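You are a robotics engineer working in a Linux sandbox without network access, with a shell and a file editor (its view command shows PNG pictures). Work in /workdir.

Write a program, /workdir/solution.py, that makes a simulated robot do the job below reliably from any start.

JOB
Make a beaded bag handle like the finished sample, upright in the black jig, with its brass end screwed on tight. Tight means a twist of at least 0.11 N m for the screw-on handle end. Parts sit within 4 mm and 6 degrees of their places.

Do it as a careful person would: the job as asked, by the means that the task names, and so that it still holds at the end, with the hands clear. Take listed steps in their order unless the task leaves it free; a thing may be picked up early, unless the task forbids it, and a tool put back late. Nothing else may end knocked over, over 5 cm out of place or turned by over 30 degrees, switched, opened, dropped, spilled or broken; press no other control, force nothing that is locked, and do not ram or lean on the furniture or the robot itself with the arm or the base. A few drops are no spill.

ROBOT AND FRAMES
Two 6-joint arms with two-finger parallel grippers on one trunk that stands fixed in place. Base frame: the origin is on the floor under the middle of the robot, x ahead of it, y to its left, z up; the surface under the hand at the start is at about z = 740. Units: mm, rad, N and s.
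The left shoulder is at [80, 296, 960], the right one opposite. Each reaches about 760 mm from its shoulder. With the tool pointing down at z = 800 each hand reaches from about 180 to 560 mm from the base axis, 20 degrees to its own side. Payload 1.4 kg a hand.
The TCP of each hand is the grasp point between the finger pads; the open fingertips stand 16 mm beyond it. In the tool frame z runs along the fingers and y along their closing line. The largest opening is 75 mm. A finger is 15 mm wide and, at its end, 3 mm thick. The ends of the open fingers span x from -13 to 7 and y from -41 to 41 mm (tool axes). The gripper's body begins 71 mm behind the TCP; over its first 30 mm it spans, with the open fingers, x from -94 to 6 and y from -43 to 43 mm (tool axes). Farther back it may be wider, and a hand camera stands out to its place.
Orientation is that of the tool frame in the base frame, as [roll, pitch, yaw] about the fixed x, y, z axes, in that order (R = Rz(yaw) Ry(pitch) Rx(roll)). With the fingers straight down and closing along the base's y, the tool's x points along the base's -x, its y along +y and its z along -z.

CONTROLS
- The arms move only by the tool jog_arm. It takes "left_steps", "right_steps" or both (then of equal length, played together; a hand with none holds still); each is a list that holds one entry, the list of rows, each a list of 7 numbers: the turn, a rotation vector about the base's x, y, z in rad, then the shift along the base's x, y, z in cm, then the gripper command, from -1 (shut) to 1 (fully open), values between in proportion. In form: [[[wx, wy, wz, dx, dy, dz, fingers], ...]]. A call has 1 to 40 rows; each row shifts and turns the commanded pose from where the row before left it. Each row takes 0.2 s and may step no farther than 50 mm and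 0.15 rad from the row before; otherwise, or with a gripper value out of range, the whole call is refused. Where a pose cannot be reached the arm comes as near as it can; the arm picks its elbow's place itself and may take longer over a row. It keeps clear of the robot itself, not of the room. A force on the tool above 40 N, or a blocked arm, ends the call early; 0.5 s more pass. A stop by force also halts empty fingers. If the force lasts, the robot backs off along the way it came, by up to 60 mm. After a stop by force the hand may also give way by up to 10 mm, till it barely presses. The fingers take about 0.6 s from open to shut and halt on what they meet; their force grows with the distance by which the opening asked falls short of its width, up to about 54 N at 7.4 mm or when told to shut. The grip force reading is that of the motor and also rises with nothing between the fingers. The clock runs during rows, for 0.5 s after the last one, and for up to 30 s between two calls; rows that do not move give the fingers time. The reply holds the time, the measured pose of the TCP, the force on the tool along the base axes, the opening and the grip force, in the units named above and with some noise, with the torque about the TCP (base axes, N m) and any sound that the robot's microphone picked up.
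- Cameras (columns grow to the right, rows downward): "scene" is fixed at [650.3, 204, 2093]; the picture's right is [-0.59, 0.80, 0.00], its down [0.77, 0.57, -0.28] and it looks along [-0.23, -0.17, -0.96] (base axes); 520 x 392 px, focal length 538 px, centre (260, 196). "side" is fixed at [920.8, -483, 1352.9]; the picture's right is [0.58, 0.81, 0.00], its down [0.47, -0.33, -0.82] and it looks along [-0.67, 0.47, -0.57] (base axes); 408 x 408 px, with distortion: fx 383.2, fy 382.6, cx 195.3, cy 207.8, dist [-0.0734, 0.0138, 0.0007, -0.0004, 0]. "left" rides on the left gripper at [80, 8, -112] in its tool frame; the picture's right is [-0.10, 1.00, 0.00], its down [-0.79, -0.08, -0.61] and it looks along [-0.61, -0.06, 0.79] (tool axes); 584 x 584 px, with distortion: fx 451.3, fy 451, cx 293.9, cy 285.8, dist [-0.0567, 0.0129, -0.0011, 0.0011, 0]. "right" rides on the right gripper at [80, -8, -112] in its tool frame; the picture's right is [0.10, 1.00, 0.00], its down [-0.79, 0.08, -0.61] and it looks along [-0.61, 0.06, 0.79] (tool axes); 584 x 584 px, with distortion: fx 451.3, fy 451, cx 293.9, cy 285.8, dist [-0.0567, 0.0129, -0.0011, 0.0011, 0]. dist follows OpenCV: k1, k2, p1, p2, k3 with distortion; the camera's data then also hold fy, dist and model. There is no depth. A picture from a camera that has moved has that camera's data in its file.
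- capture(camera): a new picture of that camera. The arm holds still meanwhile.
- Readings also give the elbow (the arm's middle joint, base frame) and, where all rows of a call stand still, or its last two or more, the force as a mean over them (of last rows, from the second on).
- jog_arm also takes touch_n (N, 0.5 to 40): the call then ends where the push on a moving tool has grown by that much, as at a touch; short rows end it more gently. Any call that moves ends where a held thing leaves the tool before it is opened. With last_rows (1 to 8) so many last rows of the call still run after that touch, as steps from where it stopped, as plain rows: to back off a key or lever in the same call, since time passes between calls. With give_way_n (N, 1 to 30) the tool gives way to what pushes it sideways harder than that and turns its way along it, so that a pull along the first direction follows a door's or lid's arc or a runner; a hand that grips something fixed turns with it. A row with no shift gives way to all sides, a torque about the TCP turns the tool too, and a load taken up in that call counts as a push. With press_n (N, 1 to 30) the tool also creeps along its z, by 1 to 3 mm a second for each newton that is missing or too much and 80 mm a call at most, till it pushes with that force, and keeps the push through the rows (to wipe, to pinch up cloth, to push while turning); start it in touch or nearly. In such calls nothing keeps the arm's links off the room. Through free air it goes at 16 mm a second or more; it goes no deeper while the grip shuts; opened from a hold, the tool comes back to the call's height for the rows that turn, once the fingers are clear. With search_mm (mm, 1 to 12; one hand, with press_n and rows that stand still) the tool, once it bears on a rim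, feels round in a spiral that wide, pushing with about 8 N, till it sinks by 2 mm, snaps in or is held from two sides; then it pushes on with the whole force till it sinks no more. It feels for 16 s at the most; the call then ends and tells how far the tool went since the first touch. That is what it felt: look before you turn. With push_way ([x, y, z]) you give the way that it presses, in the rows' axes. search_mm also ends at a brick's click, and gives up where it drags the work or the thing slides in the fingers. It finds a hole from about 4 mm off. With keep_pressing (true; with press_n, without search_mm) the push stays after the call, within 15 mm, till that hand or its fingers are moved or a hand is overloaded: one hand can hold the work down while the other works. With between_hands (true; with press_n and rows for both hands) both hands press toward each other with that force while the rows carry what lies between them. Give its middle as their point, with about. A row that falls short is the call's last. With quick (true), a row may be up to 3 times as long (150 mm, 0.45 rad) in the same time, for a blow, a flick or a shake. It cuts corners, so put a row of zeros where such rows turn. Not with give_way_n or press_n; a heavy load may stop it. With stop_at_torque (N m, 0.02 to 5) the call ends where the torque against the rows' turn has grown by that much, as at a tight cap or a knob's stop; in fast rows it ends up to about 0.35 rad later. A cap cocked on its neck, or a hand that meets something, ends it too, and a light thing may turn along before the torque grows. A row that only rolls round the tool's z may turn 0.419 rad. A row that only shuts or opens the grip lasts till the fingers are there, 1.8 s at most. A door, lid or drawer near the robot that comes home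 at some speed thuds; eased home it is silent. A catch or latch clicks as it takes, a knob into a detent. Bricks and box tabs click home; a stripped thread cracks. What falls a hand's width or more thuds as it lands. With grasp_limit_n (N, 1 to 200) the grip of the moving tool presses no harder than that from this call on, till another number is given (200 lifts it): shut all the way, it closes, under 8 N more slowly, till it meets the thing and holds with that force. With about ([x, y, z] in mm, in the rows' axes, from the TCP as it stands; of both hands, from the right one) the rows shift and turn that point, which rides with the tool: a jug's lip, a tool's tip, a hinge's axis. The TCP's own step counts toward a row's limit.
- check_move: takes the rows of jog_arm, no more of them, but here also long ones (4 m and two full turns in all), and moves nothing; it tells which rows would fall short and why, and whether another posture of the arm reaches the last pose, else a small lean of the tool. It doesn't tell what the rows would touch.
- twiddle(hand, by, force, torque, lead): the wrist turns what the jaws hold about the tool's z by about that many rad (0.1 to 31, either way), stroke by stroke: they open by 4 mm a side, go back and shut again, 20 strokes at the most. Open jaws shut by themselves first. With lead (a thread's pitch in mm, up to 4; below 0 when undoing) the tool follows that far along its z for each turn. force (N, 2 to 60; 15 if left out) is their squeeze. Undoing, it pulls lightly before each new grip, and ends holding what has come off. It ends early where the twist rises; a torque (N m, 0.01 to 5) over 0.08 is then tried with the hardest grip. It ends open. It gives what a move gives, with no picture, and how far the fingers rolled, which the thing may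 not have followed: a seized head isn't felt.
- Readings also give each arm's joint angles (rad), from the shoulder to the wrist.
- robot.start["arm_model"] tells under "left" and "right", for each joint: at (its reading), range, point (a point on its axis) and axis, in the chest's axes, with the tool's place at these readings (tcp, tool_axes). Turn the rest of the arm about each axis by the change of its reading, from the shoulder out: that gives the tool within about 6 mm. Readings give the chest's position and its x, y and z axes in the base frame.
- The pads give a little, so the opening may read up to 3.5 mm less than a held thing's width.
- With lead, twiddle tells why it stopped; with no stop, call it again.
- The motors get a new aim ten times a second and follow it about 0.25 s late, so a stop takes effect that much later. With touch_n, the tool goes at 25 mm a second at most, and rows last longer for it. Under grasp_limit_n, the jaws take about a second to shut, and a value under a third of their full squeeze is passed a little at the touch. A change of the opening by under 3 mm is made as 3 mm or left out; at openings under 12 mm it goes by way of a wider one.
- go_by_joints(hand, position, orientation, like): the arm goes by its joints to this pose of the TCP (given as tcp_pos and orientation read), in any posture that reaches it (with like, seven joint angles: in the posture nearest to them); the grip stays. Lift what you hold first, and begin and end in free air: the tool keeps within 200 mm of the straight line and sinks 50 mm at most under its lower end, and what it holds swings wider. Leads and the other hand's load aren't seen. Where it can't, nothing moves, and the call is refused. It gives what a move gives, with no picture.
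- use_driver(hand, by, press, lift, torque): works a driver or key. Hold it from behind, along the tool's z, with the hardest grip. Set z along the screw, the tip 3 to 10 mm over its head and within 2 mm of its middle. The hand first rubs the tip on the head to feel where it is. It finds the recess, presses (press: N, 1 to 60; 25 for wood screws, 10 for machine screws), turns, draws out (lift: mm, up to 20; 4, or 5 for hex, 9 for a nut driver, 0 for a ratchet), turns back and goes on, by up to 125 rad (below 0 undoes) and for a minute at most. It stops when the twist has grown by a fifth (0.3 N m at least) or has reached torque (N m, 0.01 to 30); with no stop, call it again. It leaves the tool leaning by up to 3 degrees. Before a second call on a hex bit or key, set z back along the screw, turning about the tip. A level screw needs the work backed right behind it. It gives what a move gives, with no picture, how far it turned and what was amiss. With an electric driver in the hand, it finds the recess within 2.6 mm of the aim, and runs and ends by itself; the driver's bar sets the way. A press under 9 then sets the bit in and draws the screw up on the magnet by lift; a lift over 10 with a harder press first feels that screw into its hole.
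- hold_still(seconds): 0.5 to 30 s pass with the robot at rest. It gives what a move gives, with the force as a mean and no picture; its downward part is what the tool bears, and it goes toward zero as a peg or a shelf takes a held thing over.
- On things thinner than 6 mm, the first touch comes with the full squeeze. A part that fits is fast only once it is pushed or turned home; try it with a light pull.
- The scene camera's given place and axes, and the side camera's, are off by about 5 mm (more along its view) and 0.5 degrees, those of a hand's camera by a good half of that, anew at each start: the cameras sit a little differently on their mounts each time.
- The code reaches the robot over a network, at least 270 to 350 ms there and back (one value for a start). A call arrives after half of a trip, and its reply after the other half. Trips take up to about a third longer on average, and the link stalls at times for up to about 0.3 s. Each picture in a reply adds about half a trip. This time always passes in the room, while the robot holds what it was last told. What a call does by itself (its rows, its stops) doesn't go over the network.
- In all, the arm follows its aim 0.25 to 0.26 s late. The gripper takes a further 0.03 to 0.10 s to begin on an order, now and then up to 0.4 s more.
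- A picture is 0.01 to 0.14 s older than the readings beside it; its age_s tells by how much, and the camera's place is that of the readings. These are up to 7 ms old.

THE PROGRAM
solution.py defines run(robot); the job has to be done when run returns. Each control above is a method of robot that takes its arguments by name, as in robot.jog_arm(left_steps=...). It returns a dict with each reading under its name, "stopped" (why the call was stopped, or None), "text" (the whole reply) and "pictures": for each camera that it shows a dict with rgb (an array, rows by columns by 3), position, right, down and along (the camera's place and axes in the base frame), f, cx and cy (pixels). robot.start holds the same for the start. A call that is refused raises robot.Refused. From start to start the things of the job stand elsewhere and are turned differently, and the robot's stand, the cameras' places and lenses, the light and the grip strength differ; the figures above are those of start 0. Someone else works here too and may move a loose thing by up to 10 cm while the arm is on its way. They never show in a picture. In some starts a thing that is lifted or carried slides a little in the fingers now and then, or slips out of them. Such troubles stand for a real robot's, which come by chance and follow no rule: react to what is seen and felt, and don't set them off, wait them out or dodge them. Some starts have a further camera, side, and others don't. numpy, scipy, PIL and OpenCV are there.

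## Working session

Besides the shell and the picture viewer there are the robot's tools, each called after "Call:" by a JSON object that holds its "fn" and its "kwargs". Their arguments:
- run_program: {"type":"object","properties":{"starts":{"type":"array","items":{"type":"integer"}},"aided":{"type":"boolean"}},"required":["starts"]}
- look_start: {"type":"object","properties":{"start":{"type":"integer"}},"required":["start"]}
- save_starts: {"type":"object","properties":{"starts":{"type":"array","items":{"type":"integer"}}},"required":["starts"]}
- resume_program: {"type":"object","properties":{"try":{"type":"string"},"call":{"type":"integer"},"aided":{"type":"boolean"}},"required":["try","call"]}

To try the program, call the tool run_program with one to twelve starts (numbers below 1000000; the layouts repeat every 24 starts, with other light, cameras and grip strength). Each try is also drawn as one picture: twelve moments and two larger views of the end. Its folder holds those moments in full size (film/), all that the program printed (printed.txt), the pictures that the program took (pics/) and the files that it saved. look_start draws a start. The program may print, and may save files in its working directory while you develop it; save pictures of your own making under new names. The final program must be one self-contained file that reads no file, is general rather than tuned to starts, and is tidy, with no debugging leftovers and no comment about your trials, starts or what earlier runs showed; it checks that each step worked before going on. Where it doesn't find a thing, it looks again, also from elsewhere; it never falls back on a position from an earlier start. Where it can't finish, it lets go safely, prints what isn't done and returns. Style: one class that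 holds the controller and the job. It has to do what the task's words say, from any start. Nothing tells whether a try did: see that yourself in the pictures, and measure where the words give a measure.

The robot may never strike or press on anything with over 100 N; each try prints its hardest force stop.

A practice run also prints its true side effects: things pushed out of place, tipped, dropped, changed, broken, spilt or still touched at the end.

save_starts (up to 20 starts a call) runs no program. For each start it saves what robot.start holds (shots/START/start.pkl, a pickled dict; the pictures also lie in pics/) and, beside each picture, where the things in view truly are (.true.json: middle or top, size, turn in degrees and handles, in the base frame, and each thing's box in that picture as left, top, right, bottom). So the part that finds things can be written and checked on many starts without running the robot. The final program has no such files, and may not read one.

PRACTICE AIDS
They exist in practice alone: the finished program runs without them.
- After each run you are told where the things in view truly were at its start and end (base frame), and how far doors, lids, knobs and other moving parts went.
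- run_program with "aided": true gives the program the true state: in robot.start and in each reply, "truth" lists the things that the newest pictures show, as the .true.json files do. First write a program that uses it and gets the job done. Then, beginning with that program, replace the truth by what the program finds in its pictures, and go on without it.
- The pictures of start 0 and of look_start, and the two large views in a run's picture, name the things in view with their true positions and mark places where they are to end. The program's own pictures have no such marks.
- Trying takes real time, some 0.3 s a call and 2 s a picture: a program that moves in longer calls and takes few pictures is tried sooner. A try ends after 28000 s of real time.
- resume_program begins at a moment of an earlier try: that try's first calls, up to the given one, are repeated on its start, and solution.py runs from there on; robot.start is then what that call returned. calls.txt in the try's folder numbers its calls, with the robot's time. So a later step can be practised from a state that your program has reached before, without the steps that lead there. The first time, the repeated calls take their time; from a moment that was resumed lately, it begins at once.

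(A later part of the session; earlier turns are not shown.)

```bash
cd /workdir; cat src/b_consts.py; cat src/a_geometry.py
```

```text
# ---------------------------------------------------------------- settings

STILL = (np.zeros(3), np.zeros(3))
WORK_SPOT = np.array([550.0, 0.0, 760.0])
BACKLASH = 0.11 * DEG
# How an arm differs from its readings: the usual value of each error, and its spread.
ARM_ERRORS = {
    "offset": (np.array([0, 0.8, -0.5, 1.0, 0, 0]) * DEG, np.array([0.9, 0.9, 0.9, 3.0, 2.5, 3.0]) * DEG),
    "sag": (np.array([0, 0.3, 0, 1.8, 2.2, 0]) * DEG, np.array([0.01, 0.3, 0.3, 0.8, 0.8, 0.01]) * DEG),
    "base": (np.array([6, 0, 7.5, 0, -DEG, 0]), np.array([10, 5, 4, 0.3 * DEG, 0.4 * DEG, 0.01 * DEG])),
    "tool": (np.array([0.9, 0, -1.1]), np.full(3, 0.8)),
    "slack": (np.zeros(9), np.array([0.08 * DEG] * 3 + [0.16 * DEG] * 3 + [0.4] * 3)),
}
# By how much friction keeps each joint behind its command; at the shoulder it grows with the load.
LAG = np.array([0.11, 0.265, 0.15, 0.15, 0.14, 0.16]) * DEG
STRAIGHT_ELBOW = 0.42
# The height that a travelling hand stays above, and by how much its fingers open beyond a part's width.
FREE_Z = TABLE_Z + 44
CLEARANCE = 18.0
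# The twist (N m), beyond that of free turning, at which the brass end is tight with a good margin.
TIGHT = 0.2
TRIES = 8
# The least strength of an edge, by how many pixels blur may swell an outline, and the fewest points that it needs.
EDGE = 0.016
SWELL = 0.8
MIN_POINTS = 12
# The share of its outline that has to lie on edges for a thing to count as still there, as found where it
# belongs, and as found in any pose.
FAINTLY = 0.35
CLEARLY = {"jig": 0.7, "rod": 0.62, "end": 0.68, **dict.fromkeys(BEADS, 0.45)}
SURELY = 0.7

# How to hold each part: its point `hold` comes to the point `pad` of the tool, whose axes in the part's frame
# are tool_axes(pitch, lean). `twins` are the turns that leave the part as it is.
HALF_TURNS = [yawed(0), yawed(180)]
GRIPS = {
    "rod": SimpleNamespace(hold=86 * UP, pad=8 * UP, force=200, twins=HALF_TURNS,
                           pitches=(20, 15, 10, 5), leans=range(-20, 41, 5)),
    "end": SimpleNamespace(hold=29 * UP, pad=9 * UP, force=40, twins=HALF_TURNS,
                           pitches=(46, 43, 40, 37, 34, 20, 10), leans=(0, 90)),
    **dict.fromkeys(BEADS, SimpleNamespace(
        hold=0 * UP, pad=np.array([1.0, 0.0, 10.5]), force=30, pitches=(49, 47, 45, 35, 25, 15, 5), leans=(0,),
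        twins=[turn([flip, 0, 0]) @ yawed(angle) for flip in (0, np.pi) for angle in range(0, 360, 10)])),
}
# How far a grip keeps from the joints' limits (rad) and from other things, from ample to the least.
LEEWAYS = ((0.1, 5.0), (0.06, 2.5), (0.02, 0.5))
# With these pitches a part that lies awkwardly can at least be picked up and laid down anew.
ODD_PITCHES = (-5, -20, -40, -60, 180, 165, 150)
# The patches of the table that the cameras search in turn.
PATCHES = [np.array([x, y, TABLE_Z]) for x in (370, 530, 690) for y in (-360, -180, 0, 180, 360)]
# The places that they turn to in search of the sample.
OUTLOOKS = [np.array([x, y, 860.0]) for x in (780, 620) for y in (-150, 150, -330, 330)]
# The spots on the table where a part may be laid down.
SPOTS = [np.array([x, y, TABLE_Z]) for y in (-230, -170, -290, -350) for x in (450, 400, 500, 350, 550)]


class Setback(Exception):
    """A step did not work and has to be tried anew."""


def require(condition, trouble):
    if not condition:
        raise Setback(trouble)


def other(hand):
    return HANDS[hand == "left"]


def kind_of(name):
    return name.split()[0]


def eased(full_steps):
    """Shares of a way, from 0 to 1, with a gentle start and end and no step above 1 / full_steps."""
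    count = int(np.ceil(full_steps))
    if count <= 1:
        return np.array([0.0, 1.0])
    speeds = np.r_[0.25, 0.65, np.ones(count - 1), 0.65, 0.25]
    return np.r_[0, np.cumsum(speeds)] / speeds.sum()

"""Makes a beaded bag handle: rod into the jig, beads as on the sample, brass end screwed on.

The arms' readings are a few degrees and millimetres off, so one Kalman filter estimates
the arms' errors, the cameras' mounts and the parts' poses together, by fitting the parts'
outlines to the pictures. While one hand works, the other one watches from the side.
Units are mm, rad and N; `pitch` (below level) and `heading` of a tool are in degrees.
"""
from itertools import chain, cycle, product
from operator import attrgetter
from types import SimpleNamespace

import cv2
import numpy as np
from scipy.spatial import ConvexHull
from scipy.spatial.transform import Rotation

HANDS = ("left", "right")
SIDE = {"left": 1, "right": -1}
JOINTS = [0, 1, 3, 4, 5, 6]
WRIST = 3
UP = np.array([0.0, 0.0, 1.0])
DEG = np.pi / 180
OPEN = 75.0
AJAR = 44.0

TABLE_Z = 740.0
BOARD_Z = 750.0
JIG_HEIGHT = 36.0
SLOT_DEPTH = 24.0
ROD_LENGTH = 214.0
ROD_SHOULDER = 32.0
ROD_REST_Z = 766.0
END_HEIGHT = 39.0
END_COLLAR = 15.0
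ROD_ROLL = 10.0
STACK = range(168, 175)
SIGHT = 520.0
REACH = 765.0


# ---------------------------------------------------------------- rotations and arms

def turn(vector):
    return cv2.Rodrigues(np.asarray(vector, float))[0]


def rotvec(matrix):
    return Rotation.from_matrix(matrix).as_rotvec()


def unit(vector):
    return vector / np.linalg.norm(vector, axis=-1, keepdims=True)


def beyond(vector, size):
    """A vector, or zero if it is no longer than this."""
    return vector * (np.linalg.norm(vector) > size)


def level(heading):
    return np.array([np.cos(heading * DEG), np.sin(heading * DEG), 0.0])


def yawed(degrees):
    return turn(degrees * DEG * UP)


def heading_of(vector):
    return np.arctan2(vector[1], vector[0]) / DEG


def wrap(degrees):
    return (degrees + 180) % 360 - 180


def tool_axes(pitch, heading):
    """Axes of a tool that points along a heading, pitched down, with a level closing line."""
    z = np.cos(pitch * DEG) * level(heading) - np.sin(pitch * DEG) * UP
    y = level(heading + 90)
    return np.stack([np.cross(y, z), y, z], 1)


def twist_about(point):
    """Maps (shift, turn about a point) to (shift at the origin, turn)."""
    matrix = np.eye(6)
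    matrix[:3, 3:] = np.cross(point, np.eye(3)).T
    return matrix


def root_of(covariance):
    values, vectors = np.linalg.eigh(covariance)
    return vectors * np.sqrt(np.maximum(values, 0))


def read_arm(model, chest):
    return SimpleNamespace(
        at=np.array(model["at"])[JOINTS],
        limits=np.array(model["range"])[JOINTS],
        points=np.array(model["point"])[JOINTS] + chest,
        axes=unit(np.array(model["axis"])[JOINTS]),
        tcp=np.array(model["tcp"]) + chest,
        tool=Rotation.from_matrix(np.array(model["tool_axes"]).T).as_matrix())


def forward(arm, q):
    """Tool position and axes, and a point and the axis of each joint."""
    rot, shift, points, axes = np.eye(3), np.zeros(3), [], []
    for point, axis, angle in zip(arm.points, arm.axes, q - arm.at):
        points.append(rot @ point + shift)
        axes.append(rot @ axis)
        rot = rot @ turn(axis * angle)
        shift = points[-1] - rot @ point
    return rot @ arm.tcp + shift, rot @ arm.tool, np.array(points), np.array(axes)


def inverse(arm, position, rot, q):
    """Joint angles for a tool pose, from a first guess, and how far they miss it."""
    weight = np.array([1, 1, 1, 200, 200, 200.0])
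    low, high = arm.limits[:, 0] - 0.1, arm.limits[:, 1] + 0.1
    low[2] = 0.3
    for _ in range(40):
        p, r, points, axes = forward(arm, q)
        miss = np.r_[position - p, rotvec(rot @ r.T)] * weight
        if np.linalg.norm(miss) < 0.02:
            break
        jac = np.vstack([np.cross(axes, p - points).T, axes.T]) * weight[:, None]
        step = np.linalg.solve(jac.T @ jac + 25 * np.eye(6), jac.T @ miss)
        q = np.clip(q + step * min(1.0, 0.4 / np.abs(step).max()), low, high)
    return q, np.linalg.norm(miss)


# ---------------------------------------------------------------- shapes, as convex pieces

def piece(points, marks=(), gleam=None):
    """The convex hull of points.

    Marks are closed lines that show on its faces. A gleam shows in place of its outline while it lies level."""
    points = np.asarray(points, float)
    hull = ConvexHull(points)
    points = points[hull.vertices]
    centre = (points.min(0) + points.max(0)) / 2
    return SimpleNamespace(points=points, planes=np.unique(hull.equations.round(4), axis=0), centre=centre,
                           radius=np.linalg.norm(points - centre, axis=1).max(), marks=marks, gleam=gleam)


def circle(radius, z):
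    return np.array([radius * level(angle) + z * UP for angle in np.linspace(0, 360, 32, endpoint=False)])


def lathe(profile, at=(0, 0, 0), **looks):
    return piece(np.concatenate([circle(*ring) for ring in profile]) + at, **looks)


def box(xs, ys, zs):
    return piece([[x, y, z] for x in xs for y in ys for z in zs])


def rounded_plate(half_x, half_y, height, radius):
    arc = np.linspace(0, np.pi / 2, 4)
    return piece([[sx * (half_x - radius + radius * np.cos(a) * np.cos(b)),
                   sy * (half_y - radius + radius * np.cos(a) * np.sin(b)),
                   height / 2 + sz * (height / 2 - radius + radius * np.sin(a))]
                  for sx in (1, -1) for sy in (1, -1) for sz in (1, -1) for a in arc for b in arc])


def tab(root, tip):
    """The flat lug of a brass end: thin along x, with a window and round corners at its tip."""
    way = np.sign(tip - root)
    side = [(12, root)] + [(6 + 6 * np.cos(a), tip - way * 6 * (1 - np.sin(a))) for a in np.linspace(0, np.pi / 2, 6)]
    windows = [np.array([[x, y, tip - way * z] for y in (-7, 7) for z in (6, 11)]) for x in (-2, 2)]
    return piece([[x, s * y, z] for x in (-2, 2) for s in (1, -1) for y, z in side], windows)


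def bead(radius, end_radius, height, chamfer=None):
    if chamfer:
        side = [(end_radius, -height / 2), (radius, chamfer - height / 2), (radius, height / 2 - chamfer),
                (end_radius, height / 2)]
    else:
        side = [(np.sqrt(radius ** 2 - (radius ** 2 - end_radius ** 2) * t * t), t * height / 2)
                for t in np.linspace(-1, 1, 11)]
    marks = [circle(r, z) for r in (3.6, end_radius) for z in (-height / 2, height / 2)]
    return SimpleNamespace(radius=radius, height=height, shape=[lathe(side, marks=marks)])


BEADS = {
    "brown": bead(10.5, 5.4, 18.0),
    "teal": bead(12.0, 10.5, 15.0, chamfer=1.5),
    "white": bead(12.0, 6.6, 20.0),
    "pink": bead(11.0, 8.1, 20.0),
    "orange": bead(15.0, 8.3, 25.0),
    "yellow": bead(14.0, 12.2, 10.0, chamfer=2.0),
    "blue": bead(13.0, 6.9, 20.0, chamfer=9.3),
}
JIG = ([rounded_plate(40, 60, 10.2, 3), box((-22, 22), (-32, 32), (10.2, JIG_HEIGHT))]
       + [lathe([(4, 10.2), (4, 11.2)], (x, y, 0)) for x in (-30.1, 30.1) for y in (-50.1, 50.1)])
ROD = [tab(SLOT_DEPTH, 0), lathe([(8, 24), (9, 25), (9, ROD_SHOULDER - 1), (8, ROD_SHOULDER)]),
       lathe([(2.5, ROD_SHOULDER), (2.5, ROD_LENGTH - 1), (1.6, ROD_LENGTH)],
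             gleam=np.r_[circle(1.2, ROD_SHOULDER), circle(1.2, ROD_LENGTH)])]
REST = [box((17, 26), (-25, 25), (34.5, 194.5))] + [box((-4, 17), (-20, 20), (z - 5, z + 5)) for z in (54.5, 174.5)]
SAMPLE = [lathe([(radius, 0), (radius, height)]) for radius, height in ((60, 11), (40, 44), (18, 258))]
END = [lathe([(8, 0), (9, 1), (9, END_COLLAR - 1), (8, END_COLLAR)]), tab(END_COLLAR, END_HEIGHT)]

SHAPES = {"jig": JIG, "rod": ROD, "end": END, **{kind: BEADS[kind].shape for kind in BEADS}}

# Corners of one finger in the tool frame, with y counted outward from its pad.
FINGER = np.array([[4.74, 0, 16], [-5.61, 0, 16], [5.34, 2.63, 16.25], [-6, 3, 16],
                   [7.49, 0, -8], [5.49, 7.41, -11.15], [-18.32, 0, 2.13], [-27, 6, -8],
                   [15.22, 0.37, -48.06], [5.74, 23.58, -50.49], [-54.67, 2.42, -38.85], [-60.93, 23.49, -48.51]])
FINGER_ROOT = np.array([[x, y, z] for x in (-95, 17) for y in (0, 27) for z in (-48, -71)])
WHOLE_FINGER = (FINGER[:8], FINGER[4:], FINGER_ROOT)
HAND_BODY = [box((-94, 10), (-66, 66), (-57, -101)), lathe([(33, -101), (33, -240)], (-44, 0, 0))]
HAND_CAMERA = box((-10, 98), (-22, 22), (-104, -136))
# The robot's own stand and shoulders, in the base frame.
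STAND = [box((0, 170), (-500, 500), (0, 880))] + [lathe([(70, 880), (70, 1000)], (60, y, 0)) for y in (-300, 300)]


def fingers(width, parts=(FINGER[:8], FINGER[4:])):
    return [piece((part + [0, width / 2, 0]) * [1, side, 1]) for side in (1, -1) for part in parts]


def placed(parts, position, rot):
    """Pieces carried from their own frame into the room."""
    return [SimpleNamespace(
        points=part.points @ rot.T + position, centre=rot @ part.centre + position, radius=part.radius,
        planes=np.c_[part.planes[:, :3] @ rot.T, part.planes[:, 3] - part.planes[:, :3] @ (position @ rot)])
        for part in parts]


def apart(a, b, margin):
    """Whether a face of one piece keeps the other one off by the margin."""
    if np.linalg.norm(a.centre - b.centre) > a.radius + b.radius + margin:
        return True
    return any(((two.points @ one.planes[:, :3].T).min(0) + one.planes[:, 3]).max() > margin
               for one, two in ((a, b), (b, a)))


def crossed(part, eye, points, margin):
    """Which lines of sight, from the eye to the points, pass through a piece grown by a margin."""
    rays = points - eye
    near = np.clip((rays @ (part.centre - eye)) / (rays * rays).sum(1), 0, 1)
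    close = np.linalg.norm(eye + rays * near[:, None] - part.centre, axis=1) < part.radius + 2 * margin
    if close.any():
        gap = part.planes[:, :3] @ eye + part.planes[:, 3] - margin
        rate = rays[close] @ part.planes[:, :3].T
        meet = -gap / np.where(np.abs(rate) < 1e-9, 1e-9, rate)
        enter = np.where(rate < 0, meet, 0).max(1)
        leave = np.where(rate < 0, 1, meet).min(1)
        close[close] = np.maximum(enter, 0) < np.minimum(leave, 1)
    return close


# ---------------------------------------------------------------- pictures

def make_view(hand, picture):
    """A hand camera's picture in linear light, with the camera's pose and lens."""
    rgb = picture["rgb"]
    axes = np.array([picture["right"], picture["down"], picture["along"]], float).T
    return SimpleNamespace(
        hand=hand, position=np.array(picture["position"], float), rot=Rotation.from_matrix(axes).as_matrix(),
        size=np.array(rgb.shape[1::-1]), f=picture["f"], dist=np.array(picture.get("dist", [0] * 5), float),
        matrix=np.array([[picture["f"], 0, picture["cx"] - 0.5],
                         [0, picture.get("fy", picture["f"]), picture["cy"] - 0.5], [0, 0, 1]]),
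        light=cv2.GaussianBlur((rgb.astype(np.float32) / 255) ** 2.2, (0, 0), 0.7), edges=None, tints=None)


def shade(light):
    """Light on a scale where an edge shows as well in shadow as in the sun."""
    return (light + 1e-4) ** 0.23


def depth(view, points):
    return (points - view.position) @ view.rot[:, 2]


def project(view, points):
    local = (np.asarray(points, float) - view.position) @ view.rot
    z = np.maximum(local[..., 2], 1.0)
    x, y = local[..., 0] / z, local[..., 1] / z
    k1, k2, p1, p2, _ = view.dist
    r2 = np.minimum(x * x + y * y, 2.0)
    radial = 1 + k1 * r2 + k2 * r2 * r2
    x, y = x * radial + 2 * p1 * x * y + p2 * (r2 + 2 * x * x), y * radial + p1 * (r2 + 2 * y * y) + 2 * p2 * x * y
    return np.stack([x, y], -1) * view.matrix.diagonal()[:2] + view.matrix[:2, 2]


def in_frame(view, pixels, border=2):
    return ((pixels > border) & (pixels < view.size - 1 - border)).all(-1)


def sample(image, pixels):
    pixels = np.asarray(pixels, np.float32)
    return cv2.remap(image, pixels[..., 0], pixels[..., 1], cv2.INTER_LINEAR, borderMode=cv2.BORDER_REPLICATE)


def breadth(view, points):
    """The least width, in pixels, of what these points span."""
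    return min(cv2.minAreaRect(project(view, points).astype(np.float32))[1])


def outline(view, corners):
    """Points along the outline of a convex piece, with their outward normals across the line of sight."""
    local = (corners - view.position) @ view.rot
    z = np.maximum(local[:, 2], 5.0)
    flat = local[:, :2] / z[:, None] * view.f
    ring = cv2.convexHull(flat.astype(np.float32), returnPoints=False).ravel()
    ring = np.r_[ring, ring[0]]
    run = np.r_[0, np.cumsum(np.linalg.norm(np.diff(flat[ring], axis=0), axis=1))]
    spacing = np.clip(run[-1] / 60, 1.5, 3.0)
    stops = np.arange(spacing / 2, min(run[-1], 6000), spacing)
    side = np.searchsorted(run, stops) - 1
    a, b = ring[side], ring[side + 1]
    share = (stops - run[side]) / (run[side + 1] - run[side])
    share = share * z[a] / (share * z[a] + (1 - share) * z[b])
    points = corners[a] + (corners[b] - corners[a]) * share[:, None]
    return points, unit(np.cross(corners[b] - corners[a], points - view.position))


def find_edges(view, points, normals, window):
    """Offset (px) and strength of the best edge along each normal."""
    steps = np.arange(-window - 1, window + 1.01, 0.5)
    reach = steps * (depth(view, points) / view.f)[:, None]
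    light = sample(view.light, project(view, points[:, None] + normals[:, None] * reach[..., None]))
    slope, strength = (np.linalg.norm(values[:, 2:] - values[:, :-2], axis=2) for values in (light, shade(light)))
    steps = steps[1:-1]
    strength = strength[:, 1:-1] * ((slope[:, 1:-1] >= slope[:, :-2]) & (slope[:, 1:-1] > slope[:, 2:]))
    liking = np.sqrt(strength) * np.exp(-0.5 * (steps[1:-1] / (0.7 * window)) ** 2)
    rows, best = np.arange(len(points)), 1 + liking.argmax(1)
    before, top, after = slope[rows, best - 1], slope[rows, best], slope[rows, best + 1]
    fine = np.clip(0.5 * (before - after) / np.minimum(before - 2 * top + after, -1e-9), -1, 1)
    return steps[best] + 0.5 * fine, strength[rows, best - 1]


def edge_maps(view):
    """Edge strength, from 0 to 1, across each of six directions."""
    if view.edges is None:
        image = shade(view.light)
        gx, gy = cv2.Sobel(image, -1, 1, 0) / 8, cv2.Sobel(image, -1, 0, 1) / 8
        stretch, shear = (gx * gx - gy * gy).sum(2), (2 * gx * gy).sum(2)
        size = np.hypot(stretch, shear) + 1e-9
        strength = np.sqrt(size) / (np.sqrt(size) + 0.025)
        view.edges = [(strength * np.maximum((np.cos(a) * stretch + np.sin(a) * shear) / size, 0) ** 2).astype("f")
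                      for a in np.arange(6) * np.pi / 3]
    return view.edges


def search_outline(view, points, normals, spread, middle):
    """Lays an outline on the most edges by ever finer random search among twists of this covariance and middle.

    Returns the best twist, less the middle."""
    chosen = np.unique(np.linspace(0, len(points) - 1, 120).astype(int))
    points, normals = points[chosen], normals[chosen]
    pixels = project(view, points)
    across = project(view, points + 0.3 * normals) - pixels
    bins = np.round(np.arctan2(across[:, 1], across[:, 0]) * 6 / np.pi).astype(int) % 6
    root = root_of(spread)
    flow = np.stack([(project(view, points + 0.1 * (mode[:3] + np.cross(mode[3:], points))) - pixels) / 0.1
                     for mode in root.T]).reshape(6, -1)
    pixels = project(view, points + middle[:3] + np.cross(middle[3:], points))
    stiffness = flow @ flow.T / len(points)
    random = np.random.default_rng(0)
    blur = np.clip(np.sqrt(stiffness.trace()) / 5, 1, 7)
    trials = 1.3 * random.normal(size=(5000 if blur > 1 else 1000, 6))
    for blur in [*np.geomspace(blur, 1, 1 + int(blur ** 0.7)), 0.7]:
        disc = cv2.getStructuringElement(cv2.MORPH_ELLIPSE, (2 * int(blur / 1.5) + 1,) * 2)
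        places = (pixels + (trials @ flow).reshape(len(trials), -1, 2)).astype("f")
        score = -0.004 * (trials ** 2).sum(1)
        for k in np.unique(bins):
            wide = cv2.GaussianBlur(cv2.dilate(edge_maps(view)[k], disc), (0, 0), 0.6 * blur)
            score += sample(wide, places[:, bins == k]).sum(1) / len(points)
        best = trials[np.argsort(-score)[:25]]
        jitter = np.linalg.cholesky(np.linalg.inv(4 * np.eye(6) + stiffness / (0.6 * blur) ** 2))
        trials = np.r_[best, np.repeat(best, 60, 0) + random.normal(size=(1500, 6)) @ jitter.T]
    return root @ best[0]
```

```bash
cd /workdir; cat src/c_core.py
```

```text
class HandleMaker:
    """The controller (estimate, cameras, motion) and the job."""

    def __init__(self, robot):
        self.robot = robot
        self.reading = robot.start
        chest = np.array(robot.start["chest position"], float)
        self.arms = {hand: read_arm(robot.start["arm_model"][hand], chest) for hand in HANDS}
        self.joints = {hand: self.read_joints(hand) for hand in HANDS}
        self.play = dict.fromkeys(HANDS, 0.0)
        self.lag = {hand: np.zeros(6) for hand in HANDS}
        self.opening = dict.fromkeys(HANDS, OPEN)
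        self.things, self.obstacles, self.grips, self.gripped = {}, {"stand": STAND}, {}, {}
        self.fixed, self.fallen, self.last_seen = set(), set(), {}
        self.stack, self.tried = [], []
        self.blocks, self.state, self.cov = {}, np.zeros(0), np.zeros((0, 0))
        self.mounts, self.table_light = {}, dict.fromkeys(HANDS, np.array([0.5, 0.35, 0.17]))
        for hand in HANDS:
            view, (position, rot) = make_view(hand, robot.start["pictures"][hand]), self.read_pose(hand)
            self.mounts[hand] = (rot.T @ (view.position - position), rot.T @ view.rot)
        self.start_afresh()

    # ------------------------------------------------------------ the estimate

    def declare(self, key, spread):
        """Starts a block of the state afresh, with these standard deviations or this covariance."""
        spread = np.asarray(spread, float)
        if key not in self.blocks:
            self.blocks[key] = slice(len(self.state), len(self.state) + len(spread))
            self.state = np.pad(self.state, (0, len(spread)))
            self.cov = np.pad(self.cov, (0, len(spread)))
        block = self.blocks[key]
        self.state[block] = 0
        self.cov[block, :] = self.cov[:, block] = 0
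        self.cov[block, block] = np.diag(spread ** 2) if spread.ndim == 1 else spread

    def start_afresh(self):
        """Forgets all things, and all that is known of the arms' errors and the cameras' mounts."""
        self.things.clear()
        for hand in HANDS:
            self.declare((hand, "mount"), [3.0] * 3 + [0.25 * DEG] * 3)
            for block, (usual, spread) in ARM_ERRORS.items():
                self.declare((hand, block), spread)
                self.value(hand, block)[:] = usual

    def value(self, *key):
        return self.state[self.blocks[key]]

    def read_pose(self, hand):
        return (np.array(self.reading[hand + "_tcp_pos"], float),
                Rotation.from_euler("xyz", self.reading[hand + "_orientation"]).as_matrix())

    def read_joints(self, hand):
        """The joint angles, refined by the finer reading of the tool's pose."""
        rounded = np.array(self.reading[hand + "_joint angles"], float)[JOINTS]
        q, miss = inverse(self.arms[hand], *self.read_pose(hand), rounded)
        return q if miss < 1 else rounded

    def take_reading(self, reply):
        """Takes new readings; the slack in the joints changes where an arm has moved."""
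        self.reading = reply
        for hand in HANDS:
            old, self.joints[hand] = self.joints[hand], self.read_joints(hand)
            moved = self.joints[hand] - old
            self.play[hand] = np.clip(self.play[hand] + moved[0], -BACKLASH, BACKLASH)
            keep = 0.995 if np.abs(moved).max() < 0.0025 else 0.85 * np.exp(-np.abs(moved).max() / 0.3)
            block = self.blocks[hand, "slack"]
            self.state[block] *= keep
            self.cov[block, :] *= keep
            self.cov[:, block] *= keep
            self.cov[block, block] += np.diag(ARM_ERRORS["slack"][1] ** 2) * (1 - keep ** 2)

    def joint_errors(self, hand, q):
        """By how much the joints truly differ from these readings, and gravity's lever on each."""
        position, rot, points, axes = forward(self.arms[hand], q)
        centre = position + rot @ [-44, 0, -130]
        lever = (axes * np.cross(centre - points, -UP)).sum(1) / 300
        errors = self.value(hand, "offset") + self.value(hand, "sag") * lever + self.value(hand, "slack")[:6]
        errors[0] -= self.play[hand]
        return errors, lever

    def true_arm(self, hand):
        arm, base = self.arms[hand], self.value(hand, "base")
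        rot = turn(base[3:])
        shift = WORK_SPOT - rot @ WORK_SPOT + base[:3] + self.value(hand, "slack")[6:]
        return SimpleNamespace(at=arm.at, limits=arm.limits, points=arm.points @ rot.T + shift, axes=arm.axes @ rot.T,
                               tcp=rot @ (arm.tcp + arm.tool @ self.value(hand, "tool")) + shift, tool=rot @ arm.tool)

    def hand_pose(self, hand):
        """The tool's true position and axes, and its twist for a change of the state."""
        errors, lever = self.joint_errors(hand, self.joints[hand])
        position, rot, points, axes = forward(self.true_arm(hand), self.joints[hand] + errors)
        by_joint = np.vstack([np.cross(points, axes).T, axes.T])
        twist = np.zeros((6, len(self.state)))
        twist[:, self.blocks[hand, "offset"]] = by_joint
        twist[:, self.blocks[hand, "sag"]] = by_joint * lever
        twist[:, self.blocks[hand, "slack"]] = np.c_[by_joint, np.eye(6, 3)]
        twist[:, self.blocks[hand, "base"]] = twist_about(WORK_SPOT)
        twist[:3, self.blocks[hand, "tool"]] = rot
        return position, rot, twist

    def mounted_pose(self, key, hand, position, rot):
        """Pose and twist of what sits at a pose on a hand (or in the room), corrected by a block of the state."""
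        if hand:
            base, axes, twist = self.hand_pose(hand)
        else:
            base, axes, twist = np.zeros(3), np.eye(3), np.zeros((6, len(self.state)))
        change = self.state[self.blocks[key]]
        position = base + axes @ (position + change[:3])
        twist[:, self.blocks[key]] = twist_about(position) @ np.kron(np.eye(2), axes)
        return position, axes @ turn(change[3:]) @ rot, twist

    def pose(self, name):
        thing = self.things[name]
        return self.mounted_pose((name, "pose"), thing.hand, thing.position, thing.rot)

    def put(self, name, shape, position, rot, spread, hand=None, pivot=(0, 0, 0)):
        """Enters a thing at a pose in the room, from where it may ride on a hand.

        `spread` tells how unsure that is, along and about the axes of that hand, or else its own;
        the turns are in degrees, about the point `pivot` of the thing."""
        position = np.asarray(position, float)
        if hand:
            base, axes, _ = self.hand_pose(hand)
            position, rot = axes.T @ (position - base), axes.T @ rot
        self.things[name] = SimpleNamespace(shape=shape, hand=hand, position=position, rot=rot)
        along = np.kron(np.diag([1, DEG]), np.eye(3) if hand else rot)
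        root = twist_about(rot @ np.asarray(pivot, float)) @ along * spread
        self.declare((name, "pose"), root @ root.T)

    def loosen(self, name, spread, hand=None, pivot=(0, 0, 0)):
        """Keeps a thing where it is believed to be, but allows that it has moved."""
        self.put(name, self.things[name].shape, *self.pose(name)[:2], spread, hand, pivot)

    # ------------------------------------------------------------ seeing

    def look(self, hand):
        """A new picture from a hand's camera, taken when the arm has come to rest."""
        for _ in range(3):
            view = make_view(hand, self.robot.capture(camera=hand)["pictures"][hand])
            position, rot = self.read_pose(hand)
            if np.linalg.norm(view.position - position - rot @ self.mounts[hand][0]) < 3.5:
                break
            self.take_reading(self.robot.hold_still(seconds=0.5))
        self.aim(view)
        return view

    def aim(self, view):
        """Sets a view's pose from the estimate and returns its twist."""
        view.position, view.rot, twist = self.mounted_pose((view.hand, "mount"), view.hand, *self.mounts[view.hand])
        return twist

    def screens(self, view, name=None):
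        """What may hide a thing in a view: (pieces, position, axes, margin) of the hands and the other things."""
        found = []
        for hand in HANDS:
            if name != hand + " fingers":
                parts = fingers(self.reading[hand + "_width"], WHOLE_FINGER) + HAND_BODY
                margin = 0.8 if hand in (view.hand, name and self.things[name].hand) else 2.0
                found.append((parts + [HAND_CAMERA] * (hand != view.hand), *self.hand_pose(hand)[:2], margin))
        found += [(thing.shape, *self.pose(key)[:2], 0.7) for key, thing in self.things.items() if key != name]
        return found + [(parts, np.zeros(3), np.eye(3), 0.0) for parts in self.obstacles.values()]

    @staticmethod
    def unhidden(view, points, screens):
        clear = in_frame(view, project(view, points)) & (depth(view, points) > 40)
        for parts, position, rot, margin in screens:
            eye, local = (view.position - position) @ rot, (points - position) @ rot
            for part in parts:
                clear[clear] = ~crossed(part, eye, local[clear], margin)
        return clear

    def contour(self, view, name, screens):
        """The visible outline of a thing: points, normals, and their motion (px) for a change of the state."""
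        twist = -self.aim(view)
        position, rot, own_twist = self.pose(name)
        shape = self.things[name].shape
        points, normals = [], []
        for part in shape:
            rest = ([fellow for fellow in shape if fellow is not part], position, rot, 0.4)
            marks = [mark for mark in part.marks if breadth(view, position + mark @ rot.T) > 3]
            rim = part.points if part.gleam is None or abs(rot[2, 2]) > 0.7 else part.gleam
            for line in (rim, *marks):
                p, n = outline(view, position + line @ rot.T)
                clear = self.unhidden(view, p, screens + [rest] + [([part], position, rot, -0.1)] * (line is not rim))
                points.append(p[clear])
                normals.append(n[clear])
        points, normals = np.concatenate(points), np.concatenate(normals)
        twist = twist + own_twist
        rows = np.c_[normals, np.cross(points, normals)] @ twist * (view.f / depth(view, points))[:, None]
        return points, normals, rows, twist

    def track(self, view, name, need=0.5):
        """Fits a thing's outline to a view. Keeps the fit, and returns its share of edges, if that reaches `need`."""
        before, information = self.state.copy(), np.linalg.inv(self.cov)
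        screens, random = self.screens(view, name), np.random.default_rng(0)
        best = SimpleNamespace(merit=need, share=0.0, state=before, cov=self.cov)
        for attempt in range(4):
            self.state = before + (0.8 * root_of(self.cov) @ random.normal(size=len(before)) if attempt else 0)
            share, total = self.fit_outline(view, name, screens, before, information)
            merit = share - 0.003 * (self.state - before) @ information @ (self.state - before)
            if merit > best.merit:
                best = SimpleNamespace(merit=merit, share=share, state=self.state, cov=np.linalg.inv(total))
            if merit > 0.75:
                break
        self.state, self.cov = best.state, (best.cov + best.cov.T) / 2
        self.aim(view)
        return best.share

    def fit_outline(self, view, name, screens, before, information):
        """One search and refinement from the present state: the share of edges, and the information after it."""
        points, normals, rows, twist = self.contour(view, name, screens)
        if len(points) < MIN_POINTS:
            return 0.0, information
        spread = twist @ self.cov @ twist.T
        found = search_outline(view, points, normals, spread, twist @ (before - self.state))
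        self.state = before + self.cov @ twist.T @ np.linalg.pinv(spread, 1e-12) @ found
        for window in (4, 3, 2, 2, 2):
            points, normals, rows, _ = self.contour(view, name, screens)
            if len(points) < MIN_POINTS:
                return 0.0, information
            offsets, strength = find_edges(view, points, normals, window)
            trust = np.clip(strength / EDGE - 0.5, 0, 1) / (1 + (offsets / (0.35 * window)) ** 2) ** 2
            weights = trust * min(1.0, 70 / len(points)) / 0.6 ** 2
            gain = rows.T * weights - np.outer(rows.T @ weights, weights) / (weights.sum() + 1 / SWELL ** 2)
            total = information + gain @ rows
            self.state = self.state + np.linalg.solve(total, gain @ offsets - information @ (self.state - before))
        near = np.abs(offsets) < np.maximum(0.9, 0.35 * view.f / depth(view, points))
        return float(np.mean(near & (strength > EDGE))), total

    def track_fingers(self, view, hand):
        """Fits the outline of a hand's fingers, which tells its own camera's mount and the other one where it is."""
        name = hand + " fingers"
        self.put(name, fingers(self.reading[hand + "_width"]), *self.hand_pose(hand)[:2], [0.02] * 6, hand)
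        self.track(view, name, 0.4)
        del self.things[name]

    def see(self, camera, *names):
        """Takes a picture and fits these things to it; returns the names of those that were found."""
        view = self.look(camera)
        for hand in {self.things[name].hand for name in names} - {None, camera}:
            self.track_fingers(view, hand)
        return {name for name in names if self.track(view, name)}

    # ------------------------------------------------------------ moving

    def jog(self, hand, steps, **options):
        """Plays (shift, turn) steps; tells why the arm stopped early, or None."""
        grip = float(2 * self.opening[hand] / OPEN - 1)
        rows = []
        for shift, spin in steps:
            count = 1 + int(max(np.linalg.norm(shift) / 49, np.linalg.norm(spin) / 0.149))
            rows += [[*map(float, spin / count), *map(float, shift / count / 10), grip]] * count
        for first in range(0, len(rows), 40):
            try:
                self.take_reading(self.robot.jog_arm(**{hand + "_steps": [rows[first:first + 40]]}, **options))
            except self.robot.Refused as refusal:
                raise Setback(f"a move was refused: {refusal}") from refusal
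            shortfalls = (why for key, why in self.reading.items() if "out of reach" in key)
            halt = self.reading["stopped"] or next(shortfalls, None)
            if halt:
                self.lag[hand] = np.zeros(6)
                return halt
        return None

    def set_opening(self, hand, opening, **options):
        self.opening[hand] = opening
        self.jog(hand, [STILL] * 3, **options)
        return self.reading[hand + "_width"]

    def joints_for(self, hand, position, rot, margin=0.03):
        """The joint readings at which the tool truly has a pose, or None where it can't."""
        arm = self.true_arm(hand)
        guess = np.array([0, 0.5, 1.5, 0.5, np.pi / 2, 0])
        guess[0] = np.sign(arm.axes[0, 2]) * heading_of(position - arm.points[0]) * DEG
        q, miss = inverse(arm, position, rot, guess)
        q = q - self.joint_errors(hand, q)[0]
        inside = (q > arm.limits[:, 0] + margin).all() and (q < arm.limits[:, 1] - margin).all()
        return q if miss < 0.5 and inside and q[2] > STRAIGHT_ELBOW else None

    def can_reach(self, hand, position, rot, margin=0.03):
        return self.joints_for(hand, position, rot, margin) is not None

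    def follow(self, hand, path, **options):
        """Leads the arm through a list of joint readings that begins with the present ones, making up for friction."""
        at, poses = path[0], []
        for q in path:
            lag = LAG * [1, self.joint_errors(hand, q)[1][1], 1, 1, 1, 1]
            moves = np.abs(q - at) > 0.25 * lag
            self.lag[hand] = np.where(moves, np.sign(q - at) * lag, self.lag[hand])
            at = np.where(moves, q, at)
            poses.append(forward(self.arms[hand], at + self.lag[hand])[:2])
        steps = [(b[0] - a[0], rotvec(b[1] @ a[1].T)) for a, b in zip(poses, poses[1:])]
        return self.jog(hand, steps + [STILL], **options)

    def held(self, hand):
        return next((name for name, thing in self.things.items() if thing.hand == hand), None)

    def hand_parts(self, hand, opening=None):
        """The pieces of a hand and of what it holds, in the tool frame."""
        parts = fingers(opening or self.reading[hand + "_width"], WHOLE_FINGER) + HAND_BODY + [HAND_CAMERA]
        name = self.held(hand)
        if name:
            base, axes, _ = self.hand_pose(hand)
            position, rot, _ = self.pose(name)
            parts = parts + placed(self.things[name].shape, (position - base) @ axes, axes.T @ rot)
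        return parts

    def clear(self, hand, poses, margin, floor=FREE_Z, ignore=None, opening=None):
        """Whether a hand, at each of these poses, stays over a floor and keeps a margin from all that is known."""
        around = placed(self.hand_parts(other(hand)), *self.hand_pose(other(hand))[:2])
        around += chain(*self.obstacles.values())
        for name, thing in self.things.items():
            if name != ignore and not thing.hand:
                around += placed(thing.shape, *self.pose(name)[:2])
        parts = self.hand_parts(hand, opening)
        return all(own.points[:, 2].min() > floor and all(apart(own, part, margin) for part in around)
                   for pose in poses for own in placed(parts, *pose))

    def joint_path(self, hand, start, goal):
        """Joint readings, a row apart, with all joints turning evenly."""
        poses = [forward(self.arms[hand], q)[:2] for q in np.linspace(start, goal, 9)]
        largest = max(max(np.linalg.norm(b[0] - a[0]) / 36, np.linalg.norm(rotvec(b[1] @ a[1].T)) / 0.12)
                      for a, b in zip(poses, poses[1:]))
        return [start + (goal - start) * share for share in eased(8 * largest)[1:]]

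    def travel(self, hand, position, rot):
        """Goes to a pose through free air, raising the arm at the shoulder if need be. Tells if it could."""
        start, goal = self.joints[hand], self.joints_for(hand, position, rot)
        if goal is None or not self.clear(hand, [(position, rot)], 6.0):
            return False
        arm = self.true_arm(hand)
        for margin in (20.0, 8.0, 0.0):
            for lift in (0.0, 0.15, 0.3, 0.5, 0.8):
                raised = np.array([0, -lift, 0, 0, 0, 0])
                stops = [start, start + raised, goal + raised, goal] if lift else [start, goal]
                path = [start] + [q for a, b in zip(stops, stops[1:]) for q in self.joint_path(hand, a, b)]
                poses = [forward(arm, q + self.joint_errors(hand, q)[0])[:2] for q in path]
                midway = [pose for pose in poses
                          if min(np.linalg.norm(pose[0] - poses[end][0]) for end in (0, -1)) > margin]
                if self.clear(hand, midway, margin):
                    halt = self.follow(hand, path)
                    if halt:
                        self.tried.append((hand, position, rot))
                        raise Setback(f"the {hand} arm was stopped on its way: {halt}")
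                    return True
        return False

    def tries_at(self, hand, position, rot):
        """How often a hand has set out for about this viewpoint or grip in vain."""
        return sum(hand == which and np.linalg.norm(position - place) < 20 and np.linalg.norm(rot - axes) < 0.3
                   for which, place, axes in self.tried)

    def step(self, hand, shift, spin=(0, 0, 0), point=(0, 0, 0), pace=25.0, turn_pace=0.1, **options):
        """Shifts a point of the tool and turns about it, along the room's true axes, as far as the arm reaches."""
        arm, path = self.true_arm(hand), [self.joints[hand]]
        true_q = path[0] + self.joint_errors(hand, path[0])[0]
        position, rot = forward(arm, true_q)[:2]
        for share in eased(max(np.linalg.norm(shift) / pace, np.linalg.norm(spin) / turn_pace))[1:]:
            axes = turn(share * np.asarray(spin)) @ rot
            true_q, miss = inverse(arm, position + share * np.asarray(shift) + (rot - axes) @ point, axes, true_q)
            if miss > 1.0:
                break
            path.append(true_q - self.joint_errors(hand, true_q - self.joint_errors(hand, path[-1])[0])[0])
        return self.follow(hand, path, **options)

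    def go(self, hand, position, rot, point=(0, 0, 0), **options):
        """One straight move of a point of the tool to a position."""
        now, axes, _ = self.hand_pose(hand)
        spin = beyond(rotvec(rot @ axes.T), 0.7 * DEG)
        return self.step(hand, position - now - axes @ point, spin, point, **options)

    def viewpoint(self, hand, target, distance, pitch, heading, off_axis=22.0):
        """The tool pose from which its camera sees a target beyond the fingertips."""
        rot = tool_axes(pitch, heading)
        sight = rot @ [-np.sin(off_axis * DEG), 0, np.cos(off_axis * DEG)]
        return target - distance * sight - rot @ self.mounts[hand][0], rot

    def watch(self, hand, target, choices):
        """Takes a camera to the first free viewpoint out of (distance, pitch, heading) choices. Tells if it could."""
        now, axes, _ = self.hand_pose(hand)
        poses = [self.viewpoint(hand, target, *choice) for choice in choices]
        for position, rot in sorted(poses, key=lambda pose: self.tries_at(hand, *pose)):
            if np.linalg.norm(position - now) < 12 and np.linalg.norm(rotvec(rot @ axes.T)) < 3 * DEG:
                return True
            if (self.can_reach(hand, position, rot, 0.06) and self.clear(hand, [(position, rot)], 20.0)
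                    and self.travel(hand, position, rot)):
                return True
        return False

    def park(self, hand):
        return self.travel(hand, np.array([330.0, 300.0 * SIDE[hand], 1000.0]), tool_axes(70, 0))

    def get_to(self, hand, position, rot):
        """Travels to a pose, for which the other hand makes way if need be."""
        return self.travel(hand, position, rot) or (self.park(other(hand)) and self.travel(hand, position, rot))

    def radial(self, hand, position):
        """The heading from a shoulder to a position."""
        return heading_of(position - self.arms[hand].points[0])
```

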